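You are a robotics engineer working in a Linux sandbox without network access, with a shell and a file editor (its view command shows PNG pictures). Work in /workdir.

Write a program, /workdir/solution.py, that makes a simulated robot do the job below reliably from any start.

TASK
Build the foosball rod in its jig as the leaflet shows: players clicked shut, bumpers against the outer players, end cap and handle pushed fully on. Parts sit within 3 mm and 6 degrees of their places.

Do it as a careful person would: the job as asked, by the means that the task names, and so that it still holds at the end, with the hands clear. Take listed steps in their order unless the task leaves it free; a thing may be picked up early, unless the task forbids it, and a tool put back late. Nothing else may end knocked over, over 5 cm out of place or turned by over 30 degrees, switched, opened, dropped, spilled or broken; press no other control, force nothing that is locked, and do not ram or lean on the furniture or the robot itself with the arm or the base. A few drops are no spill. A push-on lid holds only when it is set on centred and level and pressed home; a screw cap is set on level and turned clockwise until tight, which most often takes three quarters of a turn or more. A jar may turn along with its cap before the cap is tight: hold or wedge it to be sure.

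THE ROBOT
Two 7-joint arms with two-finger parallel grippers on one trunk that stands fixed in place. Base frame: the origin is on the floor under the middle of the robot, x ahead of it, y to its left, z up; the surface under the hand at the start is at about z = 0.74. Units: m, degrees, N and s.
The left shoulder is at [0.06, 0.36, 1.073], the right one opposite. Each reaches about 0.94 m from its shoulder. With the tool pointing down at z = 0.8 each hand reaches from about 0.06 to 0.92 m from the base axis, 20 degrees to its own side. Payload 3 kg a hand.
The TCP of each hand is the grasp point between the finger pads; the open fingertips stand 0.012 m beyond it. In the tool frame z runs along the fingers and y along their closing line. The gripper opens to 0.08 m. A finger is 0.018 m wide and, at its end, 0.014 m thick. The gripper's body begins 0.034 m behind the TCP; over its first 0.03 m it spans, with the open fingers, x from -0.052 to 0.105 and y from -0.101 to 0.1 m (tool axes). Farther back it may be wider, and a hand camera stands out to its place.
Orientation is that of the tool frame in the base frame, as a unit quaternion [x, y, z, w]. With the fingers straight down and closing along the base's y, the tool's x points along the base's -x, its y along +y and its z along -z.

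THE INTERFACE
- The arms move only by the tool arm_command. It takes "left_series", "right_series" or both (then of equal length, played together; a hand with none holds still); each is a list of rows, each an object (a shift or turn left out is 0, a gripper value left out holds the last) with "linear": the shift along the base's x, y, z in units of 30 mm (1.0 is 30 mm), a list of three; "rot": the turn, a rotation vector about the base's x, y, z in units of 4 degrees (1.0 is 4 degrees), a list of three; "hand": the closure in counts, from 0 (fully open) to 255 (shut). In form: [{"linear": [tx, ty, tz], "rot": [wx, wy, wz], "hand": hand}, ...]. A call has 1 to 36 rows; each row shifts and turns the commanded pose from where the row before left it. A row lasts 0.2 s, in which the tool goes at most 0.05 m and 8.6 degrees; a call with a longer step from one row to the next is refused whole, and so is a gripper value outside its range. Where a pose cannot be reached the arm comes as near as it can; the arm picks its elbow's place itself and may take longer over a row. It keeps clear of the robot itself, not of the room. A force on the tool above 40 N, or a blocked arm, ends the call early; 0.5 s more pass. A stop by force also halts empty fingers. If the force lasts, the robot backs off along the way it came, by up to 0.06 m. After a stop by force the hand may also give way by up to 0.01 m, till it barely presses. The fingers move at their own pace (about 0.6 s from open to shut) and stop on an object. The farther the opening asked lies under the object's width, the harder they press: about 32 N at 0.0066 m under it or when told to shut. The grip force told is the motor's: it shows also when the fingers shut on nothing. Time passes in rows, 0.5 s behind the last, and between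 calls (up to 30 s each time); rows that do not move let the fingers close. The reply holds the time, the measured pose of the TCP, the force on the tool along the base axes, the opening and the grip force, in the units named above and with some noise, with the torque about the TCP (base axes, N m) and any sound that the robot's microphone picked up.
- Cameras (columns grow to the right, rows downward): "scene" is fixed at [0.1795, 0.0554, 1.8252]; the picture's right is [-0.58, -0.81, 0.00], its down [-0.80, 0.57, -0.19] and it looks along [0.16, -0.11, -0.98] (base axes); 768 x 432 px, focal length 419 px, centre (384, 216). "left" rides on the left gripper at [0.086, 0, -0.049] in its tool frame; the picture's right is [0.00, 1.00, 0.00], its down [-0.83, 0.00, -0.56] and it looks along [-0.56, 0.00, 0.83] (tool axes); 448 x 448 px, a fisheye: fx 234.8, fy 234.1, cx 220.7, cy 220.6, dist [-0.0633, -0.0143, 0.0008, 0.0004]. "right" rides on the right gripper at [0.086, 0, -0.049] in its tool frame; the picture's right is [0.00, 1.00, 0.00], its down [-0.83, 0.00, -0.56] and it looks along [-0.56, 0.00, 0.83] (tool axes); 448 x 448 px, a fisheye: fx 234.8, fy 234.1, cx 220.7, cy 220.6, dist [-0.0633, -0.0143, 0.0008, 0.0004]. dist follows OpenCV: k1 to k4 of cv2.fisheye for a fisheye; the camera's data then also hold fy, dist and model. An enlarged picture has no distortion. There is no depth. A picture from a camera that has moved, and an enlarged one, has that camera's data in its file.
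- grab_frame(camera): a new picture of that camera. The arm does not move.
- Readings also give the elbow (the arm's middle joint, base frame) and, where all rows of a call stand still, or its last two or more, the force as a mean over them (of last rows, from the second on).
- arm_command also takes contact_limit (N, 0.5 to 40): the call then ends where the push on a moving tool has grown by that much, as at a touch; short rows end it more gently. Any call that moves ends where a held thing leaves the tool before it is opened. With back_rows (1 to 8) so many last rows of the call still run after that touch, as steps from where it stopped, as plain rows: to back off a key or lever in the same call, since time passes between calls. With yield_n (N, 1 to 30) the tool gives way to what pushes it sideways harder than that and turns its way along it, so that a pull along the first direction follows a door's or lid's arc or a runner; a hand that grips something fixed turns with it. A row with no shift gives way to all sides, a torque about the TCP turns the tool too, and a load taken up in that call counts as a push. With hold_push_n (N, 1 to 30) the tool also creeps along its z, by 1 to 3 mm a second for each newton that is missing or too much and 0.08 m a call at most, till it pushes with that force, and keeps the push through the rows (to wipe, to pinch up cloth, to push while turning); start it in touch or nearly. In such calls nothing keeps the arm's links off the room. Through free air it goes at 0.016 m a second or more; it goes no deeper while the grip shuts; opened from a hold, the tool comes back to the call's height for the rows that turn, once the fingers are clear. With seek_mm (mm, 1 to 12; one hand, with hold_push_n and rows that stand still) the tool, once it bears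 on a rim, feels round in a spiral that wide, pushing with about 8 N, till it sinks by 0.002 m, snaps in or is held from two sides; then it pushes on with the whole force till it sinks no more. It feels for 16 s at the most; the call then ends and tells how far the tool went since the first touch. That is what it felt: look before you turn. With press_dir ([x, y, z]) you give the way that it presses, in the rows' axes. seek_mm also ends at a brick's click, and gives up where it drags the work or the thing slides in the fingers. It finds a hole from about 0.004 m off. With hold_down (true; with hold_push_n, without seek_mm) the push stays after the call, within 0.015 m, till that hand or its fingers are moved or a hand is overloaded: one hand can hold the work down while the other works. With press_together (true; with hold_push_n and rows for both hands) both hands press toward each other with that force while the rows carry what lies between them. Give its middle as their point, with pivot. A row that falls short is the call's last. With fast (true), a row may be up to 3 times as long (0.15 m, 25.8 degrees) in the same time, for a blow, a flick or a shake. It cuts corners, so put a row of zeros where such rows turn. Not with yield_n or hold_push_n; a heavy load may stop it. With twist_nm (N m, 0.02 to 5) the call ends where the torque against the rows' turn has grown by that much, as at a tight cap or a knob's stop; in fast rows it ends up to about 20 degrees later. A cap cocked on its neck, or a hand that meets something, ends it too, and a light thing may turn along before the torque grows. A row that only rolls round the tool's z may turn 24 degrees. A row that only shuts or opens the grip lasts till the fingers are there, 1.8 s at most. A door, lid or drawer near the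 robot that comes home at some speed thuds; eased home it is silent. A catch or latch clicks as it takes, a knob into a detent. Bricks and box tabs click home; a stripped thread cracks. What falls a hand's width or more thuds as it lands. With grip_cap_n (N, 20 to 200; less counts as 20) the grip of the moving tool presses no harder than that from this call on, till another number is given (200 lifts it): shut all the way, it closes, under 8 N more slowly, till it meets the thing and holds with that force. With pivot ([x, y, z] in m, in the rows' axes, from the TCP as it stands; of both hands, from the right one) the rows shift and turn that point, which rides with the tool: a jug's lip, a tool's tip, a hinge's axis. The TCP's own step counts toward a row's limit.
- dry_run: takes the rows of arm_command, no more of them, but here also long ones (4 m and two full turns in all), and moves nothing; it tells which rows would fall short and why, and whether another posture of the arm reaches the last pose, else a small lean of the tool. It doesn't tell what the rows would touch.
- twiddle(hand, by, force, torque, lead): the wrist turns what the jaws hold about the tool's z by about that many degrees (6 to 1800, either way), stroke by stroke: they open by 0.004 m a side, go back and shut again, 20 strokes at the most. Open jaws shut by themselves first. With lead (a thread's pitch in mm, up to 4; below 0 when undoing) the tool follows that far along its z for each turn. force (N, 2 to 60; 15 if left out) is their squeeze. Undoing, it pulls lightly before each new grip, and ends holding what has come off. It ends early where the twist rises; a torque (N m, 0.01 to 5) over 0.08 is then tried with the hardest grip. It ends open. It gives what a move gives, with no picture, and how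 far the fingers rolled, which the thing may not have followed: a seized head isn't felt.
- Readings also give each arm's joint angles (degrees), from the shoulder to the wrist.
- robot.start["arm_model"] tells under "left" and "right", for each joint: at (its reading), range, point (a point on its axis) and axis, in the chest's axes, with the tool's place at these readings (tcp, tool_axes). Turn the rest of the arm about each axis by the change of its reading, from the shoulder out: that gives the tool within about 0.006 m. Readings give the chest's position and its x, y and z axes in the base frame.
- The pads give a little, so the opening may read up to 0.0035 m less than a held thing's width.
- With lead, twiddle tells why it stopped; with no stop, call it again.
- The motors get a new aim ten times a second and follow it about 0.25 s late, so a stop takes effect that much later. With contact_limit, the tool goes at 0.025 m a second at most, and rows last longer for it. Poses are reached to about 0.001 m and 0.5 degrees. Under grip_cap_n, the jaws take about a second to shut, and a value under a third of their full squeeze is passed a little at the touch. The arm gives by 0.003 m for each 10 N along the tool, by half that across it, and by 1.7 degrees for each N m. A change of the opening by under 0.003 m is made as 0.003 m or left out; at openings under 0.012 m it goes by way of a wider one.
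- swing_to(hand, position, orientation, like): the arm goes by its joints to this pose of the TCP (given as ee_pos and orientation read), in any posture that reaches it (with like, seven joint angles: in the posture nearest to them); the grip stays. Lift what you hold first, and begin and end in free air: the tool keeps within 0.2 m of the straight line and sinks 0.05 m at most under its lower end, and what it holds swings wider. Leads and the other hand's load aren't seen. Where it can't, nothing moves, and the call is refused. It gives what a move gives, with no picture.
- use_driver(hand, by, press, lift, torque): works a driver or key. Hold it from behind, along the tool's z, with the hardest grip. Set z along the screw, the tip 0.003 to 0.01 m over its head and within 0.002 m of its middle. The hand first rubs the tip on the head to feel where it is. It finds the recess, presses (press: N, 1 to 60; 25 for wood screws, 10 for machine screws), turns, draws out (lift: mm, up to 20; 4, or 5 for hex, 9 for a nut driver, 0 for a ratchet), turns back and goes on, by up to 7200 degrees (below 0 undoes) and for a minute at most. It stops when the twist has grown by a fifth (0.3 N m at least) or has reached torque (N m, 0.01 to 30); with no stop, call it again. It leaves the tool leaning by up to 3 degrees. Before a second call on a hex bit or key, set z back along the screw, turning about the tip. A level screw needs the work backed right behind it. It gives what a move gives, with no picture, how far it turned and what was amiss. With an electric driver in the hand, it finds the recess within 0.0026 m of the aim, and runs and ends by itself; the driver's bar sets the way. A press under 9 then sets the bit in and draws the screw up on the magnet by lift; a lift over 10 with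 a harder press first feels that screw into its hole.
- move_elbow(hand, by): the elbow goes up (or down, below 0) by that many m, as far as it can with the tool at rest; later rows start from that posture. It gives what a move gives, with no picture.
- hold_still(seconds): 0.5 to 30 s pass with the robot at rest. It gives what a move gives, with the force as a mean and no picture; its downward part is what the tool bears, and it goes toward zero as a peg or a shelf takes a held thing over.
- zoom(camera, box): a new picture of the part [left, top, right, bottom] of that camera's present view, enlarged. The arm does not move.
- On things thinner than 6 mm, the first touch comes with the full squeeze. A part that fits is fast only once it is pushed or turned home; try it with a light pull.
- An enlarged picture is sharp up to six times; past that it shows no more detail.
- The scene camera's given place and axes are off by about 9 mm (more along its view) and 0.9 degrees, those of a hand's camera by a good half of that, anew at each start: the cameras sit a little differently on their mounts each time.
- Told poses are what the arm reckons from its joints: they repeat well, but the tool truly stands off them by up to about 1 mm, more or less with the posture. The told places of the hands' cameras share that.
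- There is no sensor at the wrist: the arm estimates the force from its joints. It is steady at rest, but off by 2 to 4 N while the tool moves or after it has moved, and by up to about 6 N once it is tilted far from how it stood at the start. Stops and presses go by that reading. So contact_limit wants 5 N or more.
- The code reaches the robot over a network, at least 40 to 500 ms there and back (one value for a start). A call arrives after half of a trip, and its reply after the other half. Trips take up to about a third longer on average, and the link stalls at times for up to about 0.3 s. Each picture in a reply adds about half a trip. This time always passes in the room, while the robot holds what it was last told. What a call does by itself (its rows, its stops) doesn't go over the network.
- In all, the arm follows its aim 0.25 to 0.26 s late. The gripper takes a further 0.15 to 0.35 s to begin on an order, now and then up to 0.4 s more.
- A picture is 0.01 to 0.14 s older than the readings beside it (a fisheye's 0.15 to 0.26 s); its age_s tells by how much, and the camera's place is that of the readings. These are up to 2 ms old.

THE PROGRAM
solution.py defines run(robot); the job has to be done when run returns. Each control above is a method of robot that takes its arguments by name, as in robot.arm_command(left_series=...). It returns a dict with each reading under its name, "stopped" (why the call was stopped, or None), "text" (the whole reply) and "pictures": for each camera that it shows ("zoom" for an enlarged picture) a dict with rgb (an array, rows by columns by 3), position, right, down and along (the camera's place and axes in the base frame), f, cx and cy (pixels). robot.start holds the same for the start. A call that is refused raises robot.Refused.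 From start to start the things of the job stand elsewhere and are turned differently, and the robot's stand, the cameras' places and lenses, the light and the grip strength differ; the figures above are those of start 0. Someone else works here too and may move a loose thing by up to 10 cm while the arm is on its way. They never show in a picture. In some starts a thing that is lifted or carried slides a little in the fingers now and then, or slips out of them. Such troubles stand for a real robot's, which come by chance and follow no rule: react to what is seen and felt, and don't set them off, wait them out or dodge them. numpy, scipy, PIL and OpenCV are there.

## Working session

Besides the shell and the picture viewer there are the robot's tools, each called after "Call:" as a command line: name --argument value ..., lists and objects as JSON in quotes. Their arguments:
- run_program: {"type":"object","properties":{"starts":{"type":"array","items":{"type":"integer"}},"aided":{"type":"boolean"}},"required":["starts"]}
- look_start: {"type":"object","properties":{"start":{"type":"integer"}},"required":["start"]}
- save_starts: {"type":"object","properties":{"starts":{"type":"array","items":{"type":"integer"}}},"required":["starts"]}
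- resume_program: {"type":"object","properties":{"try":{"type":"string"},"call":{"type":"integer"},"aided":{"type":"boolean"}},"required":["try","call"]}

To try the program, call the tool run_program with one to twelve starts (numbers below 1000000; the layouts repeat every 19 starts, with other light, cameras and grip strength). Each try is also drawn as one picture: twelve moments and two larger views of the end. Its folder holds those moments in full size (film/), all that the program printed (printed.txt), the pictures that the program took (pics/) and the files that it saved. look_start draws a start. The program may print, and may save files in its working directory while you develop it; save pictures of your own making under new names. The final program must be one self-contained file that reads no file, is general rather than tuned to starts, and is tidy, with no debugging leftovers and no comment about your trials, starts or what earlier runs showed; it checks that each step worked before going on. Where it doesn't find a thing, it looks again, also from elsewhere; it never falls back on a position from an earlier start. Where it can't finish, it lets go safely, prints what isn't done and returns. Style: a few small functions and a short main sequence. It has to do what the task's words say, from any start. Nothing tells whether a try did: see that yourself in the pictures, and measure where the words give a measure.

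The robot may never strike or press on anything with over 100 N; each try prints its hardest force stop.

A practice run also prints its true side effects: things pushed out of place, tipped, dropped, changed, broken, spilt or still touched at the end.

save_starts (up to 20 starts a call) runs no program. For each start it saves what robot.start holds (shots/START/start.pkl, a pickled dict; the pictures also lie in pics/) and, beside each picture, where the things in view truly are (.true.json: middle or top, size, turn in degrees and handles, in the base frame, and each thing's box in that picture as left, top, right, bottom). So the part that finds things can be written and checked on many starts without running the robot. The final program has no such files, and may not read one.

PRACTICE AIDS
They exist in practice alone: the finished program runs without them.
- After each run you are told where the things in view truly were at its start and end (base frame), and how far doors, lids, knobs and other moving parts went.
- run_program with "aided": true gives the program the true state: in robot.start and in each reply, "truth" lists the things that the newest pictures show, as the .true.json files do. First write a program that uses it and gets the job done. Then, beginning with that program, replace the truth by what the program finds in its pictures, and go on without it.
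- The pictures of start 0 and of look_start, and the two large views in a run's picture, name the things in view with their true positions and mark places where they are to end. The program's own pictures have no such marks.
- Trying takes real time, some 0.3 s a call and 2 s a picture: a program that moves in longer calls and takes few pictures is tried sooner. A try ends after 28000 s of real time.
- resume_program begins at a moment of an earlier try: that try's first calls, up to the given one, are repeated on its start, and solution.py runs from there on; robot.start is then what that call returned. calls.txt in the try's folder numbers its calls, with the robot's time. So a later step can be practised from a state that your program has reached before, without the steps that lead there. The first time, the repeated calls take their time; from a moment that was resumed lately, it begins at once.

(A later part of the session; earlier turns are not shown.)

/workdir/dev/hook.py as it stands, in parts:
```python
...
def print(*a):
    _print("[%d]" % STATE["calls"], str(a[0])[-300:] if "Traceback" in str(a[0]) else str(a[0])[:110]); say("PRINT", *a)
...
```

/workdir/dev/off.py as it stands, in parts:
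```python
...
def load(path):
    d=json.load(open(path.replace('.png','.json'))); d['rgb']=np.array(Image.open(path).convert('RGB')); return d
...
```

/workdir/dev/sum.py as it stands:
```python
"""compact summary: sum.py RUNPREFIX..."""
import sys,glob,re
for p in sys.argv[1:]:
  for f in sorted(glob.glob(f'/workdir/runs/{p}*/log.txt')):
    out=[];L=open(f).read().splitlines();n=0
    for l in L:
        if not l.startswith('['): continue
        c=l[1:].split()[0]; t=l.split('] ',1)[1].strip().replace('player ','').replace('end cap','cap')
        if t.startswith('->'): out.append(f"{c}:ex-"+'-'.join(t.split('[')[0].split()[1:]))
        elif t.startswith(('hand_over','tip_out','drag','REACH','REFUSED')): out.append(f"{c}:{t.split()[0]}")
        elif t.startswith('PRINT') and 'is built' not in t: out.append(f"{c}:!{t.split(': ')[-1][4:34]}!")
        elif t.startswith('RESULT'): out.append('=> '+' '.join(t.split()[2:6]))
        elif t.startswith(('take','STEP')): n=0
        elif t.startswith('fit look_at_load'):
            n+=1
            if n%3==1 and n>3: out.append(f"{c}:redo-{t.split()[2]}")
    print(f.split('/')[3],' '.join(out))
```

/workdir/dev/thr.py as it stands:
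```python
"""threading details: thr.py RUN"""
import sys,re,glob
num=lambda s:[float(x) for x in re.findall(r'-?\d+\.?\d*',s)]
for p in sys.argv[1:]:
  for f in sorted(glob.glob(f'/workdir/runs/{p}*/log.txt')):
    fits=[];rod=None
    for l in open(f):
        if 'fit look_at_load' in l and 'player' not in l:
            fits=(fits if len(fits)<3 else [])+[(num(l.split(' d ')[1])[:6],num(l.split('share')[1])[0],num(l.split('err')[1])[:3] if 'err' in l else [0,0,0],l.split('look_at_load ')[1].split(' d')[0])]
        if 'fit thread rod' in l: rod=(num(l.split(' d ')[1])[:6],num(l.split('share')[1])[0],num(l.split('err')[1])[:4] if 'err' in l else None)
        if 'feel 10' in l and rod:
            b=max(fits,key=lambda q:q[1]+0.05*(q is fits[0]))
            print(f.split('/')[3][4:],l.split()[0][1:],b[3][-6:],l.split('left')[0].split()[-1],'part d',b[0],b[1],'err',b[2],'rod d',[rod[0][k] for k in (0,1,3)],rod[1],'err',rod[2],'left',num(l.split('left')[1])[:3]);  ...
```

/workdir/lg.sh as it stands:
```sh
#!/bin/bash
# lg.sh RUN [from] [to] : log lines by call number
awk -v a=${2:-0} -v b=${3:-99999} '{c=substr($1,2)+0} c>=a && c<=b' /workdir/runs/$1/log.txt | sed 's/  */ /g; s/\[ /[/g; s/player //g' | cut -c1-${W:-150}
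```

Call:
run_program --starts '[62,63,64,65,66,67,68,69,70,71]' --aided true

```text
start 62: the program ran to its end; ended at 761 s after 515 calls; force stops 0; side effects: none; picture: runs/058_start62/film.png
truly, at the start (base frame, m): player back middle [0.487, 0.002, 0.748], turned -19.0 degrees; player back middle [0.473, 0.224, 0.748], turned 2.0 degrees; player back middle [0.531, 0.384, 0.748], turned 14.0 degrees; steel rod middle [0.717, -0.071, 0.768], turned 0.0 degrees; rubber bumper middle [0.646, 0.153, 0.757], turned 90.0 degrees; rubber bumper middle [0.608, -0.334, 0.757], turned -17.0 degrees; end cap middle [0.645, 0.239, 0.756], turned -90.0 degrees; striped player front middle [0.463, -0.16, 0.745], turned -139.0 degrees; striped player front middle [0.475, -0.56, 0.745], turned 150.0 degrees; striped player front middle [0.492, -0.409, 0.745], turned -178.0 degrees; rod handle middle [0.58, -0.433, 0.76], turned 75.0 degrees; short parts rest middle [0.645, 0.198, 0.744], turned -90.0 degrees; long parts rest middle [0.589, -0.401, 0.744], turned -107.0 degrees; rod rest middle [0.718, -0.071, 0.754], turned -90.0 degrees
truly, at the end (base frame, m): player back middle [0.599, 0.029, 0.778], turned -90.0 degrees; player back middle [0.597, -0.23, 0.778], turned -90.0 degrees; player back middle [0.598, -0.1, 0.778], turned -90.0 degrees; steel rod middle [0.61, -0.1, 0.781], turned 0.0 degrees; rubber bumper middle [0.611, 0.055, 0.78], turned 180.0 degrees; rubber bumper middle [0.609, -0.256, 0.78], turned 1.0 degrees; end cap middle [0.612, 0.236, 0.78], turned 180.0 degrees; striped player front middle [0.599, 0.029, 0.787], turned -90.0 degrees; striped player front middle [0.597, -0.23, 0.787], turned -89.0 degrees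; striped player front middle [0.598, -0.1, 0.787], turned -90.0 degrees; rod handle middle [0.608, -0.437, 0.781], turned 0.0 degrees; long parts rest middle [0.589, -0.401, 0.744], turned -107.0 degrees; short parts rest middle [0.645, 0.198, 0.744], turned -89.0 degrees
[514] The foosball rod is built.

start 63: the program ran to its end; ended at 870 s after 558 calls; force stops 0; side effects: none; picture: runs/058_start63/film.png
truly, at the start (base frame, m): player back middle [0.264, -0.189, 0.748], turned 135.0 degrees; player back middle [0.369, 0.103, 0.748], turned -36.0 degrees; player back middle [0.366, 0.269, 0.748], turned 7.0 degrees; steel rod middle [0.527, -0.118, 0.768], turned 0.0 degrees; rubber bumper middle [0.462, 0.082, 0.757], turned 94.0 degrees; rubber bumper middle [0.425, -0.441, 0.757], turned 12.0 degrees; end cap middle [0.457, 0.169, 0.756], turned -86.0 degrees; striped player front middle [0.304, -0.623, 0.745], turned 97.0 degrees; striped player front middle [0.622, -0.411, 0.745], turned -164.0 degrees; striped player front middle [0.299, -0.352, 0.745], turned -103.0 degrees; rod handle middle [0.446, -0.541, 0.76], turned 103.0 degrees; long parts rest middle [0.44, -0.509, 0.744], turned -78.0 degrees; short parts rest middle [0.46, 0.127, 0.744], turned -86.0 degrees; leaflet middle [0.691, -0.049, 0.873], turned -87.0 degrees; rod rest middle [0.528, -0.118, 0.754], turned -90.0 degrees
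truly, at the end (base frame, m): player back middle [0.398, -0.279, 0.778], turned -90.0 degrees; player back middle [0.398, -0.15, 0.778], turned -90.0 degrees; player back middle [0.398, -0.021, 0.778], turned -90.0 degrees; steel rod middle [0.41, -0.149, 0.781], turned 0.0 degrees; rubber bumper middle [0.41, 0.006, 0.78], turned -180.0 degrees; rubber bumper middle [0.41, -0.306, 0.78], turned 0.0 degrees; end cap middle [0.411, 0.187, 0.78], turned 0.0 degrees; striped player front middle [0.398, -0.149, 0.787], turned -91.0 degrees; striped player front middle [0.398, -0.021, 0.787], turned -90.0 degrees; striped player front middle [0.398, -0.28, 0.787], turned -89.0 degrees; rod handle middle [0.41, -0.486, 0.781], turned 0.0 degrees; long parts rest middle [0.441, -0.509, 0.744], turned -78.0 degrees; short parts rest middle [0.46, 0.128, 0.744], turned -87.0 degrees
[557] The foosball rod is built.

start 64: the program ran to its end; ended at 744 s after 486 calls; force stops 0; side effects: none; picture: runs/058_start64/film.png
truly, at the start (base frame, m): player back middle [0.448, 0.293, 0.748], turned 35.0 degrees; player back middle [0.341, 0.303, 0.748], turned 146.0 degrees; player back middle [0.501, 0.482, 0.748], turned -8.0 degrees; steel rod middle [0.649, 0.053, 0.768], turned -3.0 degrees; rubber bumper middle [0.572, 0.292, 0.757], turned 88.0 degrees; rubber bumper middle [0.58, -0.226, 0.757], turned -7.0 degrees; end cap middle [0.574, 0.379, 0.756], turned -92.0 degrees; striped player front middle [0.4, -0.203, 0.745], turned 21.0 degrees; striped player front middle [0.425, -0.477, 0.745], turned -91.0 degrees; striped player front middle [0.462, -0.334, 0.745], turned -9.0 degrees; rod handle middle [0.57, -0.328, 0.76],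 turned 85.0 degrees; short parts rest middle [0.573, 0.337, 0.744], turned -92.0 degrees; leaflet middle [0.806, -0.101, 0.873], turned -88.0 degrees; rod rest middle [0.65, 0.053, 0.754], turned -93.0 degrees; long parts rest middle [0.574, -0.295, 0.744], turned -97.0 degrees
truly, at the end (base frame, m): player back middle [0.498, -0.13, 0.778], turned -90.0 degrees; player back middle [0.498, 0.129, 0.778], turned -90.0 degrees; player back middle [0.498, 0.0, 0.778], turned -90.0 degrees; steel rod middle [0.51, 0.001, 0.781], turned 0.0 degrees; rubber bumper middle [0.51, 0.155, 0.78], turned 180.0 degrees; rubber bumper middle [0.51, -0.156, 0.78], turned 1.0 degrees; end cap middle [0.51, 0.337, 0.78], turned 180.0 degrees; striped player front middle [0.498, 0.129, 0.787], turned -90.0 degrees; striped player front middle [0.498, -0.13, 0.787], turned -89.0 degrees; striped player front middle [0.498, 0.0, 0.787], turned -90.0 degrees; rod handle middle [0.511, -0.336, 0.781], turned 180.0 degrees; short parts rest middle [0.573, 0.337, 0.744], turned -92.0 degrees; long parts rest middle [0.572, -0.295, 0.744], turned -96.0 degrees
[485] The foosball rod is built.

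start 65: the program ran to its end; ended at 894 s after 602 calls; force stops 3, the hardest at 40 N; side effects: none; picture: runs/058_start65/film.png
truly, at the start (base frame, m): player back middle [0.266, -0.019, 0.748], turned -121.0 degrees; player back middle [0.391, 0.464, 0.748], turned 87.0 degrees; player back middle [0.272, 0.17, 0.748], turned 173.0 degrees; steel rod middle [0.521, 0.02, 0.768], turned -1.0 degrees; rubber bumper middle [0.347, 0.25, 0.757], turned 77.0 degrees; rubber bumper middle [0.453, -0.228, 0.757], turned 2.0 degrees; end cap middle [0.367, 0.334, 0.756], turned -103.0 degrees; striped player front middle [0.347, -0.239, 0.745], turned 110.0 degrees; striped player front middle [0.554, -0.301, 0.745], turned 177.0 degrees; striped player front middle [0.332, -0.363, 0.745], turned -115.0 degrees; rod handle middle [0.457, -0.331, 0.76], turned 93.0 degrees; leaflet middle [0.698, 0.032, 0.873], turned -94.0 degrees; long parts rest middle [0.456, -0.298, 0.744], turned -88.0 degrees; rod rest middle [0.522, 0.02, 0.754], turned -91.0 degrees; short parts rest middle [0.357, 0.294, 0.744], turned -103.0 degrees; pencil middle [0.85, -0.48, 0.744], turned -62.0 degrees
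truly, at the end (base frame, m): player back middle [0.397, -0.13, 0.778], turned -90.0 degrees; player back middle [0.398, 0.129, 0.778], turned -90.0 degrees; player back middle [0.398, 0.0, 0.778], turned -90.0 degrees; steel rod middle [0.41, 0.0, 0.781], turned 0.0 degrees; rubber bumper middle [0.411, 0.156, 0.78], turned 1.0 degrees; rubber bumper middle [0.409, -0.156, 0.78], turned 180.0 degrees; end cap middle [0.411, 0.336, 0.78], turned 180.0 degrees; striped player front middle [0.398, 0.129, 0.787], turned -89.0 degrees; striped player front middle [0.398, 0.0, 0.787], turned -90.0 degrees; striped player front middle [0.397, -0.129, 0.787], turned -91.0 degrees; rod handle middle [0.409, -0.337, 0.781], turned 180.0 degrees; long parts rest middle [0.457, -0.298, 0.744], turned -88.0 degrees; short parts rest middle [0.359, 0.293, 0.744], turned -103.0 degrees
[262] rod: stopped in row 3 (right hand): the arm was blocked; the commanded pose is now the measured one
[270] rod: stopped in row 4 (right hand): the arm was blocked; the commanded pose is now the measured one
[277] rod: stopped in row 6 (right hand): the arm was blocked (hand on something outside); the commanded pose is now
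[284] rod: stopped in row 4 (right hand): the force on the tool passed its limit at 40 N (the readings are from afte
[291] rod: stopped in row 4 (right hand): the force on the tool passed its limit at 40 N (the readings are from afte
[601] The foosball rod is built.

start 66: the program ran to its end; ended at 1549 s after 929 calls; force stops 0; side effects: none; picture: runs/058_start66/film.png
truly, at the start (base frame, m): player back middle [0.363, 0.112, 0.748], turned -150.0 degrees; player back middle [0.432, 0.319, 0.748], turned 62.0 degrees; player back middle [0.29, 0.11, 0.748], turned 2.0 degrees; steel rod middle [0.568, -0.051, 0.768], turned -1.0 degrees; rubber bumper middle [0.451, 0.107, 0.757], turned 83.0 degrees; rubber bumper middle [0.584, -0.452, 0.757], turned -27.0 degrees; end cap middle [0.463, 0.193, 0.756], turned -97.0 degrees; striped player front middle [0.348, -0.386, 0.745], turned 147.0 degrees; striped player front middle [0.324, -0.189, 0.745], turned 23.0 degrees; striped player front middle [0.448, -0.588, 0.745], turned 1.0 degrees; rod handle middle [0.538, -0.544, 0.76], turned 64.0 degrees; short parts rest middle [0.457, 0.152, 0.744], turned -97.0 degrees; long parts rest middle [0.553, -0.515, 0.744], turned -117.0 degrees; rod rest middle [0.569, -0.051, 0.754], turned -91.0 degrees; leaflet middle [0.793, -0.252, 0.873], turned -103.0 degrees; lid middle [0.92, 0.39, 0.893], turned -80.0 degrees
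truly, at the end (base frame, m): player back middle [0.448, -0.28, 0.778], turned -90.0 degrees; player back middle [0.448, -0.02, 0.778], turned -90.0 degrees; player back middle [0.448, -0.15, 0.778], turned -90.0 degrees; steel rod middle [0.46, -0.15, 0.781], turned 180.0 degrees; rubber bumper middle [0.461, 0.007, 0.78], turned 180.0 degrees; rubber bumper middle [0.459, -0.307, 0.78], turned 180.0 degrees; end cap middle [0.555, 0.248, 0.756], turned 179.0 degrees; striped player front middle [0.448, -0.15, 0.787], turned -91.0 degrees; striped player front middle [0.448, -0.02, 0.787], turned -90.0 degrees; striped player front middle [0.448, -0.28, 0.787], turned -91.0 degrees; rod handle middle [0.538, -0.543, 0.76], turned 153.0 degrees; long parts rest middle [0.552, -0.514, 0.744], turned -117.0 degrees; short parts rest middle [0.554, 0.204, 0.744], turned -91.0 degrees
[231] player front: the part has left the fingers
[535] end cap and handle: there is no way to take a end cap
[587] end cap and handle: there is no way to take a end cap
[654] end cap and handle: there is no way to take a end cap
[706] end cap and handle: there is no way to take a end cap
[746] end cap and handle: the fingers did not shut on the part
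[770] end cap and handle: the fingers did not shut on the part
[796] end cap and handle: the fingers did not shut on the part
[817] end cap and handle: the end cap is no longer under the hand
[843] end cap and handle: the fingers met something on their way down
[869] end cap and handle: the fingers met something on their way down
[896] end cap and handle: the fingers did not shut on the part
[921] end cap and handle: the fingers did not shut on the part
[928] Not done: end cap and handle

start 67: the program ran to its end; ended at 1118 s after 642 calls; force stops 0; side effects: none; picture: runs/058_start67/film.png
truly, at the start (base frame, m): player back middle [0.314, 0.089, 0.748], turned -51.0 degrees; player back middle [0.582, 0.337, 0.748], turned 123.0 degrees; player back middle [0.595, 0.161, 0.748], turned -18.0 degrees; steel rod middle [0.623, -0.18, 0.768], turned 4.0 degrees; rubber bumper middle [0.463, 0.176, 0.757], turned 83.0 degrees; rubber bumper middle [0.486, -0.327, 0.757], turned 5.0 degrees; end cap middle [0.473, 0.262, 0.756], turned -97.0 degrees; striped player front middle [0.328, -0.242, 0.745], turned -164.0 degrees; striped player front middle [0.331, -0.404, 0.745], turned 96.0 degrees; striped player front middle [0.365, -0.54, 0.745], turned -49.0 degrees; rod handle middle [0.496, -0.429, 0.76], turned 97.0 degrees; rod rest middle [0.623, -0.18, 0.754], turned -86.0 degrees; long parts rest middle [0.493, -0.397, 0.744], turned -85.0 degrees; short parts rest middle [0.468, 0.221, 0.744], turned -97.0 degrees; leaflet middle [0.793, -0.029, 0.873], turned -89.0 degrees
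truly, at the end (base frame, m): player back middle [0.448, -0.229, 0.778], turned -90.0 degrees; player back middle [0.448, -0.1, 0.778], turned -90.0 degrees; player back middle [0.448, 0.029, 0.778], turned -90.0 degrees; steel rod middle [0.46, -0.099, 0.781], turned 0.0 degrees; rubber bumper middle [0.461, 0.056, 0.78], turned 0.0 degrees; rubber bumper middle [0.459, -0.256, 0.78], turned 0.0 degrees; end cap middle [0.461, 0.237, 0.78], turned 0.0 degrees; striped player front middle [0.448, 0.029, 0.787], turned -90.0 degrees; striped player front middle [0.448, -0.229, 0.787], turned -91.0 degrees; striped player front middle [0.448, -0.099, 0.787], turned -90.0 degrees; rod handle middle [0.459, -0.436, 0.781], turned 180.0 degrees; long parts rest middle [0.492, -0.397, 0.744], turned -85.0 degrees; short parts rest middle [0.469, 0.221, 0.744], turned -97.0 degrees
[204] making room for the rod: the part has left the fingers
[345] player front: the player front is no longer under the hand
[641] The foosball rod is built.

start 68: the program ran to its end; ended at 886 s after 534 calls; force stops 0; side effects: none; picture: runs/058_start68/film.png
truly, at the start (base frame, m): player back middle [0.386, -0.246, 0.748], turned 40.0 degrees; player back middle [0.381, -0.074, 0.748], turned 4.0 degrees; player back middle [0.649, 0.119, 0.748], turned 134.0 degrees; steel rod middle [0.66, -0.206, 0.768], turned 4.0 degrees; rubber bumper middle [0.504, 0.119, 0.757], turned 109.0 degrees; rubber bumper middle [0.553, -0.434, 0.757], turned -6.0 degrees; end cap middle [0.475, 0.201, 0.756], turned -71.0 degrees; striped player front middle [0.44, -0.47, 0.745], turned -131.0 degrees; striped player front middle [0.399, -0.652, 0.745], turned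 -107.0 degrees; striped player front middle [0.77, -0.448, 0.745], turned -93.0 degrees; rod handle middle [0.542, -0.536, 0.76], turned 85.0 degrees; long parts rest middle [0.546, -0.504, 0.744], turned -96.0 degrees; short parts rest middle [0.489, 0.161, 0.744], turned -71.0 degrees; rod rest middle [0.661, -0.206, 0.754], turned -86.0 degrees
truly, at the end (base frame, m): player back middle [0.498, -0.329, 0.778], turned -90.0 degrees; player back middle [0.498, -0.2, 0.778], turned -90.0 degrees; player back middle [0.499, -0.071, 0.778], turned -90.0 degrees; steel rod middle [0.51, -0.199, 0.781], turned 0.0 degrees; rubber bumper middle [0.511, -0.044, 0.78], turned 0.0 degrees; rubber bumper middle [0.51, -0.356, 0.78], turned 0.0 degrees; end cap middle [0.512, 0.136, 0.78], turned 180.0 degrees; striped player front middle [0.499, -0.071, 0.787], turned -90.0 degrees; striped player front middle [0.498, -0.329, 0.787], turned -90.0 degrees; striped player front middle [0.498, -0.2, 0.787], turned -90.0 degrees; rod handle middle [0.509, -0.537, 0.781], turned 180.0 degrees; long parts rest middle [0.546, -0.503, 0.744], turned -97.0 degrees; short parts rest middle [0.49, 0.162, 0.744], turned -71.0 degrees
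[119] player back: the part has left the fingers
[533] The foosball rod is built.

start 69: the program ran to its end; ended at 990 s after 606 calls; force stops 0; side effects: none; picture: runs/058_start69/film.png
truly, at the start (base frame, m): player back middle [0.352, 0.152, 0.748], turned 31.0 degrees; player back middle [0.44, 0.152, 0.748], turned 164.0 degrees; player back middle [0.477, 0.3, 0.748], turned -34.0 degrees; steel rod middle [0.587, -0.181, 0.768], turned -2.0 degrees; rubber bumper middle [0.507, 0.085, 0.757], turned 93.0 degrees; rubber bumper middle [0.477, -0.446, 0.757], turned -4.0 degrees; end cap middle [0.502, 0.172, 0.756], turned -87.0 degrees; striped player front middle [0.683, -0.455, 0.745], turned -38.0 degrees; striped player front middle [0.34, -0.367, 0.745], turned 64.0 degrees; striped player front middle [0.349, -0.523, 0.745], turned -157.0 degrees; rod handle middle [0.471, -0.548, 0.76], turned 87.0 degrees; short parts rest middle [0.505, 0.13, 0.744], turned -87.0 degrees; rod rest middle [0.587, -0.181, 0.754], turned -92.0 degrees; lid middle [0.92, 0.39, 0.893], turned -80.0 degrees; leaflet middle [0.801, -0.151, 0.873], turned -110.0 degrees; long parts rest middle [0.473, -0.516, 0.744], turned -94.0 degrees
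truly, at the end (base frame, m): player back middle [0.448, -0.15, 0.778], turned -90.0 degrees; player back middle [0.447, -0.28, 0.778], turned -90.0 degrees; player back middle [0.448, -0.021, 0.778], turned -90.0 degrees; steel rod middle [0.46, -0.149, 0.781], turned 0.0 degrees; rubber bumper middle [0.46, 0.006, 0.78], turned 0.0 degrees; rubber bumper middle [0.459, -0.306, 0.78], turned 180.0 degrees; end cap middle [0.461, 0.187, 0.78], turned 0.0 degrees; striped player front middle [0.448, -0.149, 0.787], turned -91.0 degrees; striped player front middle [0.448, -0.021, 0.787], turned -89.0 degrees; striped player front middle [0.447, -0.279, 0.787], turned -90.0 degrees; rod handle middle [0.459, -0.487, 0.781], turned 3.0 degrees; long parts rest middle [0.475, -0.516, 0.744], turned -95.0 degrees; short parts rest middle [0.506, 0.13, 0.744], turned -87.0 degrees
[82] player back: the part has left the fingers
[358] player front: the part has left the fingers
[605] The foosball rod is built.

start 70: the program ran to its end; ended at 653 s after 461 calls; force stops 0; side effects: none; picture: runs/058_start70/film.png
truly, at the start (base frame, m): player back middle [0.511, 0.432, 0.748], turned -146.0 degrees; player back middle [0.479, 0.109, 0.748], turned 12.0 degrees; player back middle [0.495, 0.271, 0.748], turned -145.0 degrees; steel rod middle [0.766, -0.041, 0.768], turned -6.0 degrees; rubber bumper middle [0.622, 0.242, 0.757], turned 91.0 degrees; rubber bumper middle [0.529, -0.337, 0.757], turned 23.0 degrees; end cap middle [0.62, 0.329, 0.756], turned -89.0 degrees; striped player front middle [0.466, -0.358, 0.745], turned 5.0 degrees; striped player front middle [0.494, -0.127, 0.745], turned -175.0 degrees; striped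 player front middle [0.678, -0.399, 0.745], turned -157.0 degrees; rod handle middle [0.571, -0.431, 0.76], turned 115.0 degrees; short parts rest middle [0.621, 0.287, 0.744], turned -89.0 degrees; rod rest middle [0.767, -0.041, 0.754], turned -96.0 degrees; long parts rest middle [0.558, -0.401, 0.744], turned -67.0 degrees
truly, at the end (base frame, m): player back middle [0.598, 0.079, 0.778], turned -90.0 degrees; player back middle [0.598, -0.179, 0.778], turned -90.0 degrees; player back middle [0.598, -0.05, 0.778], turned -90.0 degrees; steel rod middle [0.61, -0.05, 0.781], turned 0.0 degrees; rubber bumper middle [0.61, 0.106, 0.78], turned 0.0 degrees; rubber bumper middle [0.611, -0.206, 0.78], turned 0.0 degrees; end cap middle [0.61, 0.286, 0.78], turned 0.0 degrees; striped player front middle [0.598, -0.05, 0.787], turned -90.0 degrees; striped player front middle [0.598, 0.08, 0.787], turned -90.0 degrees; striped player front middle [0.598, -0.179, 0.787], turned -90.0 degrees; rod handle middle [0.611, -0.387, 0.781], turned -180.0 degrees; long parts rest middle [0.557, -0.401, 0.744], turned -67.0 degrees; short parts rest middle [0.621, 0.287, 0.744], turned -88.0 degrees
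[460] The foosball rod is built.

start 71: the program ran to its end; ended at 861 s after 521 calls; force stops 0; side effects: none; picture: runs/058_start71/film.png
truly, at the start (base frame, m): player back middle [0.558, 0.305, 0.748], turned 13.0 degrees; player back middle [0.739, 0.17, 0.748], turned 101.0 degrees; player back middle [0.41, -0.1, 0.748], turned 32.0 degrees; steel rod middle [0.728, -0.1, 0.768], turned 2.0 degrees; rubber bumper middle [0.514, 0.105, 0.757], turned 72.0 degrees; rubber bumper middle [0.609, -0.412, 0.757], turned -3.0 degrees; end cap middle [0.54, 0.188, 0.756], turned -108.0 degrees; striped player front middle [0.451, -0.434, 0.745], turned 71.0 degrees; striped player front middle [0.726, -0.439, 0.745], turned -24.0 degrees; striped player front middle [0.466, -0.598, 0.745], turned 137.0 degrees; rod handle middle [0.604, -0.514, 0.76], turned 88.0 degrees; short parts rest middle [0.528, 0.148, 0.744], turned -108.0 degrees; long parts rest middle [0.606, -0.482, 0.744], turned -93.0 degrees; rod rest middle [0.729, -0.1, 0.754], turned -88.0 degrees
truly, at the end (base frame, m): player back middle [0.548, -0.15, 0.778], turned -90.0 degrees; player back middle [0.548, -0.021, 0.778], turned -90.0 degrees; player back middle [0.548, -0.28, 0.778], turned -90.0 degrees; steel rod middle [0.56, -0.15, 0.781], turned 0.0 degrees; rubber bumper middle [0.559, 0.005, 0.78], turned 180.0 degrees; rubber bumper middle [0.56, -0.306, 0.78], turned 1.0 degrees; end cap middle [0.559, 0.186, 0.78], turned -180.0 degrees; striped player front middle [0.548, -0.15, 0.787], turned -90.0 degrees; striped player front middle [0.548, -0.021, 0.787], turned -90.0 degrees; striped player front middle [0.548, -0.28, 0.787],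 turned -89.0 degrees; rod handle middle [0.561, -0.487, 0.781], turned 0.0 degrees; long parts rest middle [0.606, -0.482, 0.744], turned -93.0 degrees; short parts rest middle [0.527, 0.148, 0.744], turned -108.0 degrees
[520] The foosball rod is built.
```

```bash
cd /workdir; python dev/sum.py 058 | cut -c1-170 | head -70; python dev/thr.py 057 058 | awk '{print $1,$2,$3,$4, $(NF-2)}' | grep -v " \[-\?0\.\| \[-\?1\.[0-9]" | head -30
```

```text
058_start62 => worst 2.1 clicks 4
058_start63 => worst 1.5 clicks 4
058_start64 => worst 1.4 clicks 4
058_start65 262:!arm was blocked; the commanded! 270:!arm was blocked; the commanded! 277:!arm was blocked (hand on somet! 284:!force on the tool passed its l! 291:!force
058_start66 231:!part has left the fingers! 247:ex-front-LOST 263:ex-front-LOST 275:ex-cap-LOST 292:ex-front-stray 323:ex-front 483:drag 499:ex-cap 499:drag 514:ex-cap-st
058_start67 204:!part has left the fingers! 223:ex-front-stray 249:ex-front-stray 260:hand_over 292:ex-front 345:!front is no longer under the h! 365:ex-front => worst 1.
058_start68 119:!part has left the fingers! 136:ex-back => worst 2.1 clicks 4
058_start69 82:!part has left the fingers! 96:ex-back-stray 126:ex-back 358:!part has left the fingers! 379:ex-front => worst 1.5 clicks 4
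058_start70 => worst 1.1 clicks 4
058_start71 => worst 1.5 clicks 4
```

```bash
cd /workdir && W=200 ./lg.sh 058_start65 245 320 | head -70
```

```text
[246 389s] feel 8 False r left [0.6 -0.1 -0.2] F [-2.2 1.3 -1.3]
[249 393s] lay_down front [0. -500. 0. 0.1 0. 0. ]
[252 399s] feel 6 False r left [0.2 0.5 0.2] F [-0.7 0.3 -1.2]
[256 403s] STEP rod
[258 409s] swing right [12. 17. -89. 143. 52. 89. -79.]
[262 415s] note ['the right wrist leant on something, up to 21 N'] stopped in row 3 (right hand): the arm was blocked; the commanded pose is now the measured one
[262 415s] PRINT rod: stopped in row 3 (right hand): the arm was blocked; the commanded pose is now the measured one
[262 415s] recover 
[263 416s] note ['the right wrist leant on something, up to 5 N'] None
[265 418s] note ['the right wrist leant on something, up to 5 N'] None
[266 419s] note ['the right wrist leant on something, up to 4 N'] None
[269 425s] note ['the right wrist leant on something, up to 4 N'] None
[270 426s] note ['the right wrist leant on something, up to 16 N'] stopped in row 4 (right hand): the arm was blocked; the commanded pose is now the measured one
[270 426s] PRINT rod: stopped in row 4 (right hand): the arm was blocked; the commanded pose is now the measured one
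[270 426s] recover 
[277 434s] note ['the right wrist leant on something, up to 55 N', 'hardest press of base, trunk or arm so far: 37 N'] stopped in row 6 (right hand): the arm was blocked (hand on something outside); t
[277 434s] PRINT rod: stopped in row 6 (right hand): the arm was blocked (hand on something outside); the commanded pose is now the measured one
[277 434s] recover 
[278 435s] note ['the right wrist leant on something, up to 8 N', 'hardest press of base, trunk or arm so far: 37 N'] None
[279 437s] note ['the right wrist leant on something, up to 6 N', 'hardest press of base, trunk or arm so far: 37 N'] None
[280 437s] note ['hardest press of base, trunk or arm so far: 37 N'] None
[281 438s] note ['hardest press of base, trunk or arm so far: 37 N'] None
[282 440s] note ['hardest press of base, trunk or arm so far: 37 N'] None
[283 440s] note ['hardest press of base, trunk or arm so far: 37 N'] None
[284 442s] note ['the right wrist leant on something, up to 45 N', 'hardest press of base, trunk or arm so far: 37 N'] stopped in row 4 (right hand): the force on the tool passed its limit at 40 N (th
[284 442s] PRINT rod: stopped in row 4 (right hand): the force on the tool passed its limit at 40 N (the readings are from after the stop); the commanded pose is now the measured one
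[284 442s] recover 
[285 443s] note ['the right wrist leant on something, up to 4 N', 'hardest press of base, trunk or arm so far: 37 N'] None
[286 444s] note ['hardest press of base, trunk or arm so far: 37 N'] None
[287 445s] note ['hardest press of base, trunk or arm so far: 37 N'] None
[288 446s] note ['hardest press of base, trunk or arm so far: 37 N'] None
[289 447s] note ['hardest press of base, trunk or arm so far: 37 N'] None
[290 448s] note ['hardest press of base, trunk or arm so far: 37 N'] None
[291 449s] note ['the right wrist leant on something, up to 65 N', 'hardest press of base, trunk or arm so far: 37 N'] stopped in row 4 (right hand): the force on the tool passed its limit at 40 N (th
[291 449s] PRINT rod: stopped in row 4 (right hand): the force on the tool passed its limit at 40 N (the readings are from after the stop); the commanded pose is now the measured one
[291 449s] recover 
[292 450s] note ['the right wrist leant on something, up to 6 N', 'hardest press of base, trunk or arm so far: 37 N'] None
[293 451s] note ['the right wrist leant on something, up to 5 N', 'hardest press of base, trunk or arm so far: 37 N'] None
[294 452s] note ['the right wrist leant on something, up to 5 N', 'hardest press of base, trunk or arm so far: 37 N'] None
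[295 452s] note ['the right wrist leant on something, up to 5 N', 'hardest press of base, trunk or arm so far: 37 N'] None
[296 453s] note ['the right wrist leant on something, up to 5 N', 'hardest press of base, trunk or arm so far: 37 N'] None
[297 454s] note ['the right wrist leant on something, up to 5 N', 'hardest press of base, trunk or arm so far: 37 N'] None
[298 457s] note ['the right wrist leant on something, up to 6 N', 'hardest press of base, trunk or arm so far: 37 N'] None
[299 461s] swing right [-25. -12. -9. 147. -2. 45. -32.]
[300 465s] note ['hardest press of base, trunk or arm so far: 37 N'] None
[301 466s] note ['hardest press of base, trunk or arm so far: 37 N'] None
[302 467s] note ['hardest press of base, trunk or arm so far: 37 N'] None
[303 471s] note ['hardest press of base, trunk or arm so far: 37 N'] None
[304 472s] note ['hardest press of base, trunk or arm so far: 37 N'] None
[305 473s] note ['hardest press of base, trunk or arm so far: 37 N'] None
[307 473s] fit grip_rod rod d [-0.2 0.7 0. -0.3 0. 0. ] share 0.58 err [2.3 0.6 0. ] yaw -0.3 tilt 90
[308 475s] note ['hardest press of base, trunk or arm so far: 37 N'] None
[309 476s] note ['hardest press of base, trunk or arm so far: 37 N'] None
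[310 477s] note ['hardest press of base, trunk or arm so far: 37 N'] None
[311 477s] note ['hardest press of base, trunk or arm so far: 37 N'] None
[312 479s] note ['hardest press of base, trunk or arm so far: 37 N'] None
[312 479s] feel 8 False l left [-0.1 -0.4 -0.6] F [-0.6 0.5 0. ]
[313 480s] note ['hardest press of base, trunk or arm so far: 37 N'] None
[314 481s] note ['hardest press of base, trunk or arm so far: 37 N'] None
[315 482s] note ['hardest press of base, trunk or arm so far: 37 N'] None
[316 483s] note ['hardest press of base, trunk or arm so far: 37 N'] None
[317 484s] note ['hardest press of base, trunk or arm so far: 37 N'] None
[318 485s] note ['hardest press of base, trunk or arm so far: 37 N'] None
[318 485s] feel 8 False r left [0.2 -0.6 0.5] F [-1.2 2.1 -1.5]
[319 487s] note ['hardest press of base, trunk or arm so far: 37 N'] None
[320 490s] note ['hardest press of base, trunk or arm so far: 37 N'] None
```

```bash
cd /workdir && ls runs/058_start65; sed -n '250,266p' runs/058_start65/calls.txt | cut -c1-260; W=200 ./lg.sh 058_start65 215 258 | grep -v "fit\|feel" | head -30
```

```text
calls.txt
film
film.png
log.txt
looks.pkl
pics
printed.txt
solution.py
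250 395.2 s arm_command
251 396.2 s arm_command
252 399.0 s arm_command
253 400.5 s arm_command
254 401.7 s arm_command
255 402.7 s arm_command
256 402.8 s grab_frame
257 406.0 s arm_command
258 408.6 s swing_to
259 412.4 s arm_command
260 413.2 s arm_command
261 414.0 s arm_command
262 415.2 s arm_command
263 416.2 s arm_command
264 417.4 s arm_command
265 418.2 s arm_command
266 419.4 s arm_command
[215 333s] take bumper [-61.2 248.8 17. -107.2 0. 0. ] left grip [-2. 0.] open 40 slide [0. 0. 0.]
[217 343s] swing left [68. 48. -105. 142. 52. 66. -72.]
[228 357s] lay_down bumper [-120. 60. 12. -89.9 0. 0. ]
[235 367s] take front [-66.6 -367.2 0. -24.9 0. 0. ] right grip [18. 0.] open 46 slide [0. 0. 0.]
[237 377s] swing left [-26. -12. -7. 147. -2. 45. -32.]
[238 380s] swing right [67. 51. -105. 143. 55. 68. -73.]
[249 393s] lay_down front [0. -500. 0. 0.1 0. 0. ]
[256 403s] STEP rod
[258 409s] swing right [12. 17. -89. 143. 52. 89. -79.]
```

View /workdir/runs/058_start65/film.png

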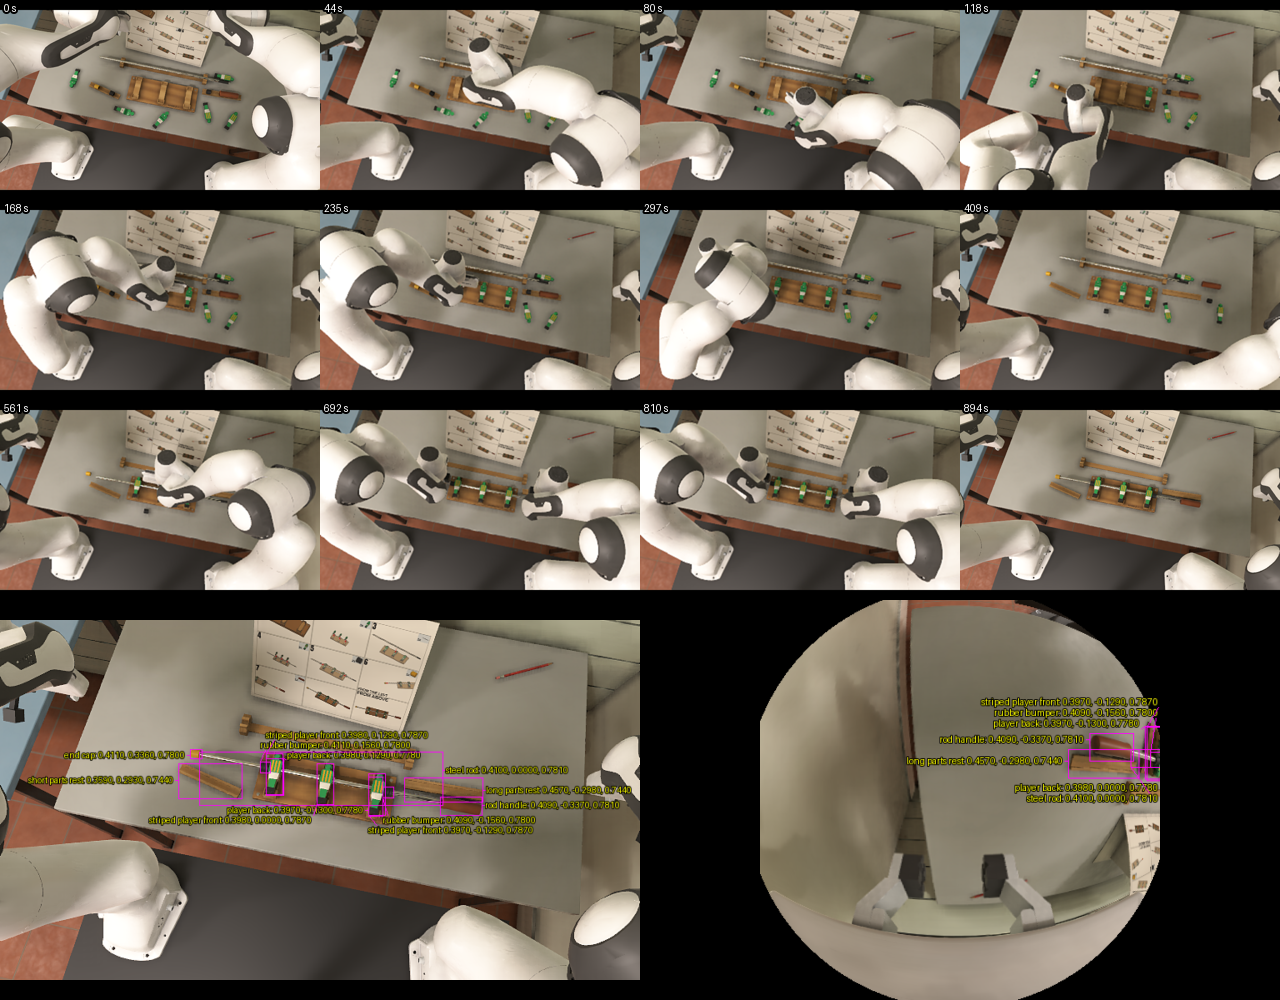

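```bash
cd /workdir && cat > solution.py <<'EOF'
def run(robot):
    r = robot.start
    print(r["text"][:1500])
    robot.grab_frame(camera="scene")
    robot.grab_frame(camera="right")
    robot.grab_frame(camera="left")
EOF
```

```text
(no output)
```

Call:
resume_program --try "058_start65" --call 262

```text
start 65: the program ran to its end; ended at 416 s after 3 calls; force stops 1, the hardest at 40 N; side effects: none; picture: runs/059_start65/film.png
truly, at the start (base frame, m): player back middle [0.266, -0.019, 0.748], turned -121.0 degrees; player back middle [0.391, 0.464, 0.748], turned 87.0 degrees; player back middle [0.272, 0.17, 0.748], turned 173.0 degrees; steel rod middle [0.521, 0.02, 0.768], turned -1.0 degrees; rubber bumper middle [0.347, 0.25, 0.757], turned 77.0 degrees; rubber bumper middle [0.453, -0.228, 0.757], turned 2.0 degrees; end cap middle [0.367, 0.334, 0.756], turned -103.0 degrees; striped player front middle [0.347, -0.239, 0.745], turned 110.0 degrees; striped player front middle [0.554, -0.301, 0.745], turned 177.0 degrees; striped player front middle [0.332, -0.363, 0.745], turned -115.0 degrees; rod handle middle [0.457, -0.331, 0.76], turned 93.0 degrees; leaflet middle [0.698, 0.032, 0.873], turned -94.0 degrees; long parts rest middle [0.456, -0.298, 0.744], turned -88.0 degrees; rod rest middle [0.522, 0.02, 0.754], turned -91.0 degrees; short parts rest middle [0.357, 0.294, 0.744], turned -103.0 degrees; pencil middle [0.85, -0.48, 0.744], turned -62.0 degrees
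truly, at the end (base frame, m): player back middle [0.398, -0.13, 0.778], turned -90.0 degrees; player back middle [0.398, 0.13, 0.778], turned -90.0 degrees; player back middle [0.398, 0.0, 0.778], turned -90.0 degrees; steel rod middle [0.521, 0.02, 0.768], turned -1.0 degrees; rubber bumper middle [0.292, 0.062, 0.752], turned 0.0 degrees; rubber bumper middle [0.449, -0.44, 0.752], turned 180.0 degrees; end cap middle [0.428, 0.4, 0.75], turned 179.0 degrees; striped player front middle [0.347, -0.239, 0.745], turned 110.0 degrees; striped player front middle [0.554, -0.301, 0.745], turned 177.0 degrees; striped player front middle [0.396, -0.5, 0.745], turned -90.0 degrees; rod handle middle [0.534, -0.441, 0.755], turned 180.0 degrees; short parts rest middle [0.359, 0.293, 0.744], turned -103.0 degrees; rod rest middle [0.522, 0.02, 0.754], turned -91.0 degrees; leaflet middle [0.698, 0.032, 0.873], turned -94.0 degrees; penetrating oil can middle [0.87, 0.54, 0.821], turned -80.0 degrees; lid middle [0.87, 0.54, 0.893], turned -80.0 degrees
time: 415.2
left_ee_pos: [0.5275, 0.2999, 0.811]
left_orientation: [0.713, 0.701, 0.003, -0.001]
left_contact_force: [-1.1, 0.8, 0.0]
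left_ft_torque: [-0.09, -0.15, 0.03]
left_gripper_width: 0.0348
left_grip_force: 0.0
left_joint angles: [0.3, 17.5, 6.1, 142.4, -6.3, 20.0, -78.9]
left_elbow: [0.233, 0.3499, 1.3501]
right_ee_pos: [0.2737, -0.6554, 0.9355]
right_orientation: [0.244, 0.861, 0.407, 0.185]
right_contact_force: [-1.7, -0.4, -1.9]
right_ft_torque: [0.06, -0.11, -0.04]
right_gripper_width: 0.0415
right_grip_force: 0.1
right_joint angles: [12.3, 16.8, -87.4, 142.8, 53.5, 87.7, -77.7]
right_elbow: [0.17, -0.42, 1.374]
right joints allow a turn about the tool's z of: [210.0, -130.0]
the right wrist leant on something, up to 21 N
chest position: [0.0001, -0.0002, 1.0729]
chest axes: [[1.0, 0.0, 0.0], [0.0, 1.0, 0.0], [0.0, 0.0, 1.0]]
stops so far: 2, the hardest at 40 N
stopped in row 3 (right hand): the arm was blocked; the commanded pose is now the measured one
```

```bash
cd /workdir && grep -h "swing" runs/04[7-9]*/log.txt runs/05*/log.txt | python -c "
import sys,re,collections
c=collections.Counter()
for l in sys.stdin:
    if 'REFUSED' in l: c['refused '+l.split('refused')[1][:90]]+=1; continue
    a=[float(x) for x in re.findall(r'-?\d+\.?\d*',l.split('swing')[1])]
    k='UP' if abs(a[2])<25 else 'IN' if a[0]>50 and a[2]<-90 else str(a)
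    c[l.split()[3]+' '+k]+=1
print(c)"; grep -l "leant" runs/0[3-5]*/log.txt; ls runs/059_start65/pics
```

```text
Counter({'right UP': 108, 'left UP': 79, 'right IN': 63, 'left IN': 33, 'right [12.0, 17.0, -89.0, 143.0, 52.0, 89.0, -79.0]': 1})
runs/036_start12/log.txt
runs/058_start65/log.txt
304_scene.json
304_scene.png
305_right.json
305_right.png
306_left.json
306_left.png
```

Call:
resume_program --try "058_start65" --call 258

```text
start 65: the program ran to its end; ended at 409 s after 3 calls; force stops 1, the hardest at 40 N; side effects: none; picture: runs/060_start65/film.png
truly, at the start (base frame, m): player back middle [0.266, -0.019, 0.748], turned -121.0 degrees; player back middle [0.391, 0.464, 0.748], turned 87.0 degrees; player back middle [0.272, 0.17, 0.748], turned 173.0 degrees; steel rod middle [0.521, 0.02, 0.768], turned -1.0 degrees; rubber bumper middle [0.347, 0.25, 0.757], turned 77.0 degrees; rubber bumper middle [0.453, -0.228, 0.757], turned 2.0 degrees; end cap middle [0.367, 0.334, 0.756], turned -103.0 degrees; striped player front middle [0.347, -0.239, 0.745], turned 110.0 degrees; striped player front middle [0.554, -0.301, 0.745], turned 177.0 degrees; striped player front middle [0.332, -0.363, 0.745], turned -115.0 degrees; rod handle middle [0.457, -0.331, 0.76], turned 93.0 degrees; leaflet middle [0.698, 0.032, 0.873], turned -94.0 degrees; long parts rest middle [0.456, -0.298, 0.744], turned -88.0 degrees; rod rest middle [0.522, 0.02, 0.754], turned -91.0 degrees; short parts rest middle [0.357, 0.294, 0.744], turned -103.0 degrees; pencil middle [0.85, -0.48, 0.744], turned -62.0 degrees
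truly, at the end (base frame, m): player back middle [0.398, -0.13, 0.778], turned -90.0 degrees; player back middle [0.398, 0.13, 0.778], turned -90.0 degrees; player back middle [0.398, 0.0, 0.778], turned -90.0 degrees; steel rod middle [0.521, 0.02, 0.768], turned -1.0 degrees; rubber bumper middle [0.292, 0.062, 0.752], turned 0.0 degrees; rubber bumper middle [0.449, -0.44, 0.752], turned 180.0 degrees; end cap middle [0.428, 0.4, 0.75], turned 179.0 degrees; striped player front middle [0.347, -0.239, 0.745], turned 110.0 degrees; striped player front middle [0.554, -0.301, 0.745], turned 177.0 degrees; striped player front middle [0.396, -0.5, 0.745], turned -90.0 degrees; rod handle middle [0.534, -0.441, 0.755], turned 180.0 degrees; short parts rest middle [0.359, 0.293, 0.744], turned -103.0 degrees
time: 408.6
left_ee_pos: [0.419, 0.6004, 0.9795]
left_orientation: [0.0, 1.0, 0.002, 0.0]
left_contact_force: [-0.1, 0.8, 0.2]
left_ft_torque: [-0.05, -0.06, 0.02]
left_gripper_width: 0.0348
left_grip_force: 0.0
left_joint angles: [-26.4, -12.3, -7.4, 147.2, -2.5, 44.9, -31.9]
left_elbow: [0.066, 0.3749, 1.3991]
right_ee_pos: [0.2545, -0.6555, 0.9357]
right_orientation: [0.244, 0.86, 0.408, 0.187]
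right_contact_force: [-3.0, -0.3, 0.4]
right_ft_torque: [-0.03, -0.06, -0.13]
right_gripper_width: 0.0415
right_grip_force: 0.1
right_joint angles: [11.6, 16.8, -89.2, 143.4, 51.7, 88.6, -79.3]
right_elbow: [0.167, -0.422, 1.375]
the right wrist leant on something, up to 80 N
chest position: [-0.0, -0.0001, 1.0729]
chest axes: [[1.0, -0.0002, 0.0001], [0.0002, 1.0, -0.0001], [-0.0001, 0.0001, 1.0]]
stops so far: 1, the hardest at 40 N
stopped (right hand): the force on the tool passed its limit at 40 N (the readings are from after the stop); the commanded pose is now the measured one
```

```bash
cd /workdir && python - <<'EOF'
import cv2,glob,numpy as np
fs=sorted(glob.glob('runs/060_start65/pics/*.png'))
a=[cv2.imread(f) for f in fs]
a=[cv2.resize(i,None,fx=600/i.shape[0],fy=600/i.shape[0]) for i in a[:2]]
cv2.imwrite('pics/m.png',np.hstack(a))
import pickle,json
s=pickle.load(open(glob.glob('shots/*/start.pkl')[0],'rb'))
print(json.dumps(s['arm_model']['right'])[:1500])
EOF
```

```text
{"at": [7.71, -9.57, 5.55, 127.43, 1.04, 62.12, 12.69], "range": [[-164.0, 164.0], [-99.0, 99.0], [-164.0, 164.0], [6.0, 174.0], [-164.0, 164.0], [-33.0, 179.0], [-209.0, 119.0]], "point": [[0.06, -0.36, 0.0], [0.06, -0.36, 0.0], [0.0079, -0.3671, 0.3116], [0.0871, -0.3483, 0.3253], [0.4555, -0.2637, 0.2184], [0.4555, -0.2637, 0.2184], [0.5413, -0.2444, 0.1114]], "axis": [[0.0, 0.0, 1.0], [-0.1342, 0.991, 0.0], [-0.1648, -0.0223, 0.9861], [-0.2281, 0.9735, -0.0161], [0.8621, 0.1943, -0.468], [-0.2198, 0.9755, 0.0], [-0.0004, -0.0001, -1.0]], "slides": [false, false, false, false, false, false, false], "tcp": [0.5412, -0.2444, 0.0114], "tool_axes": [[-1.0, -0.0002, 0.0004], [-0.0002, 1.0, -0.0001], [-0.0004, -0.0001, -1.0]]}
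```

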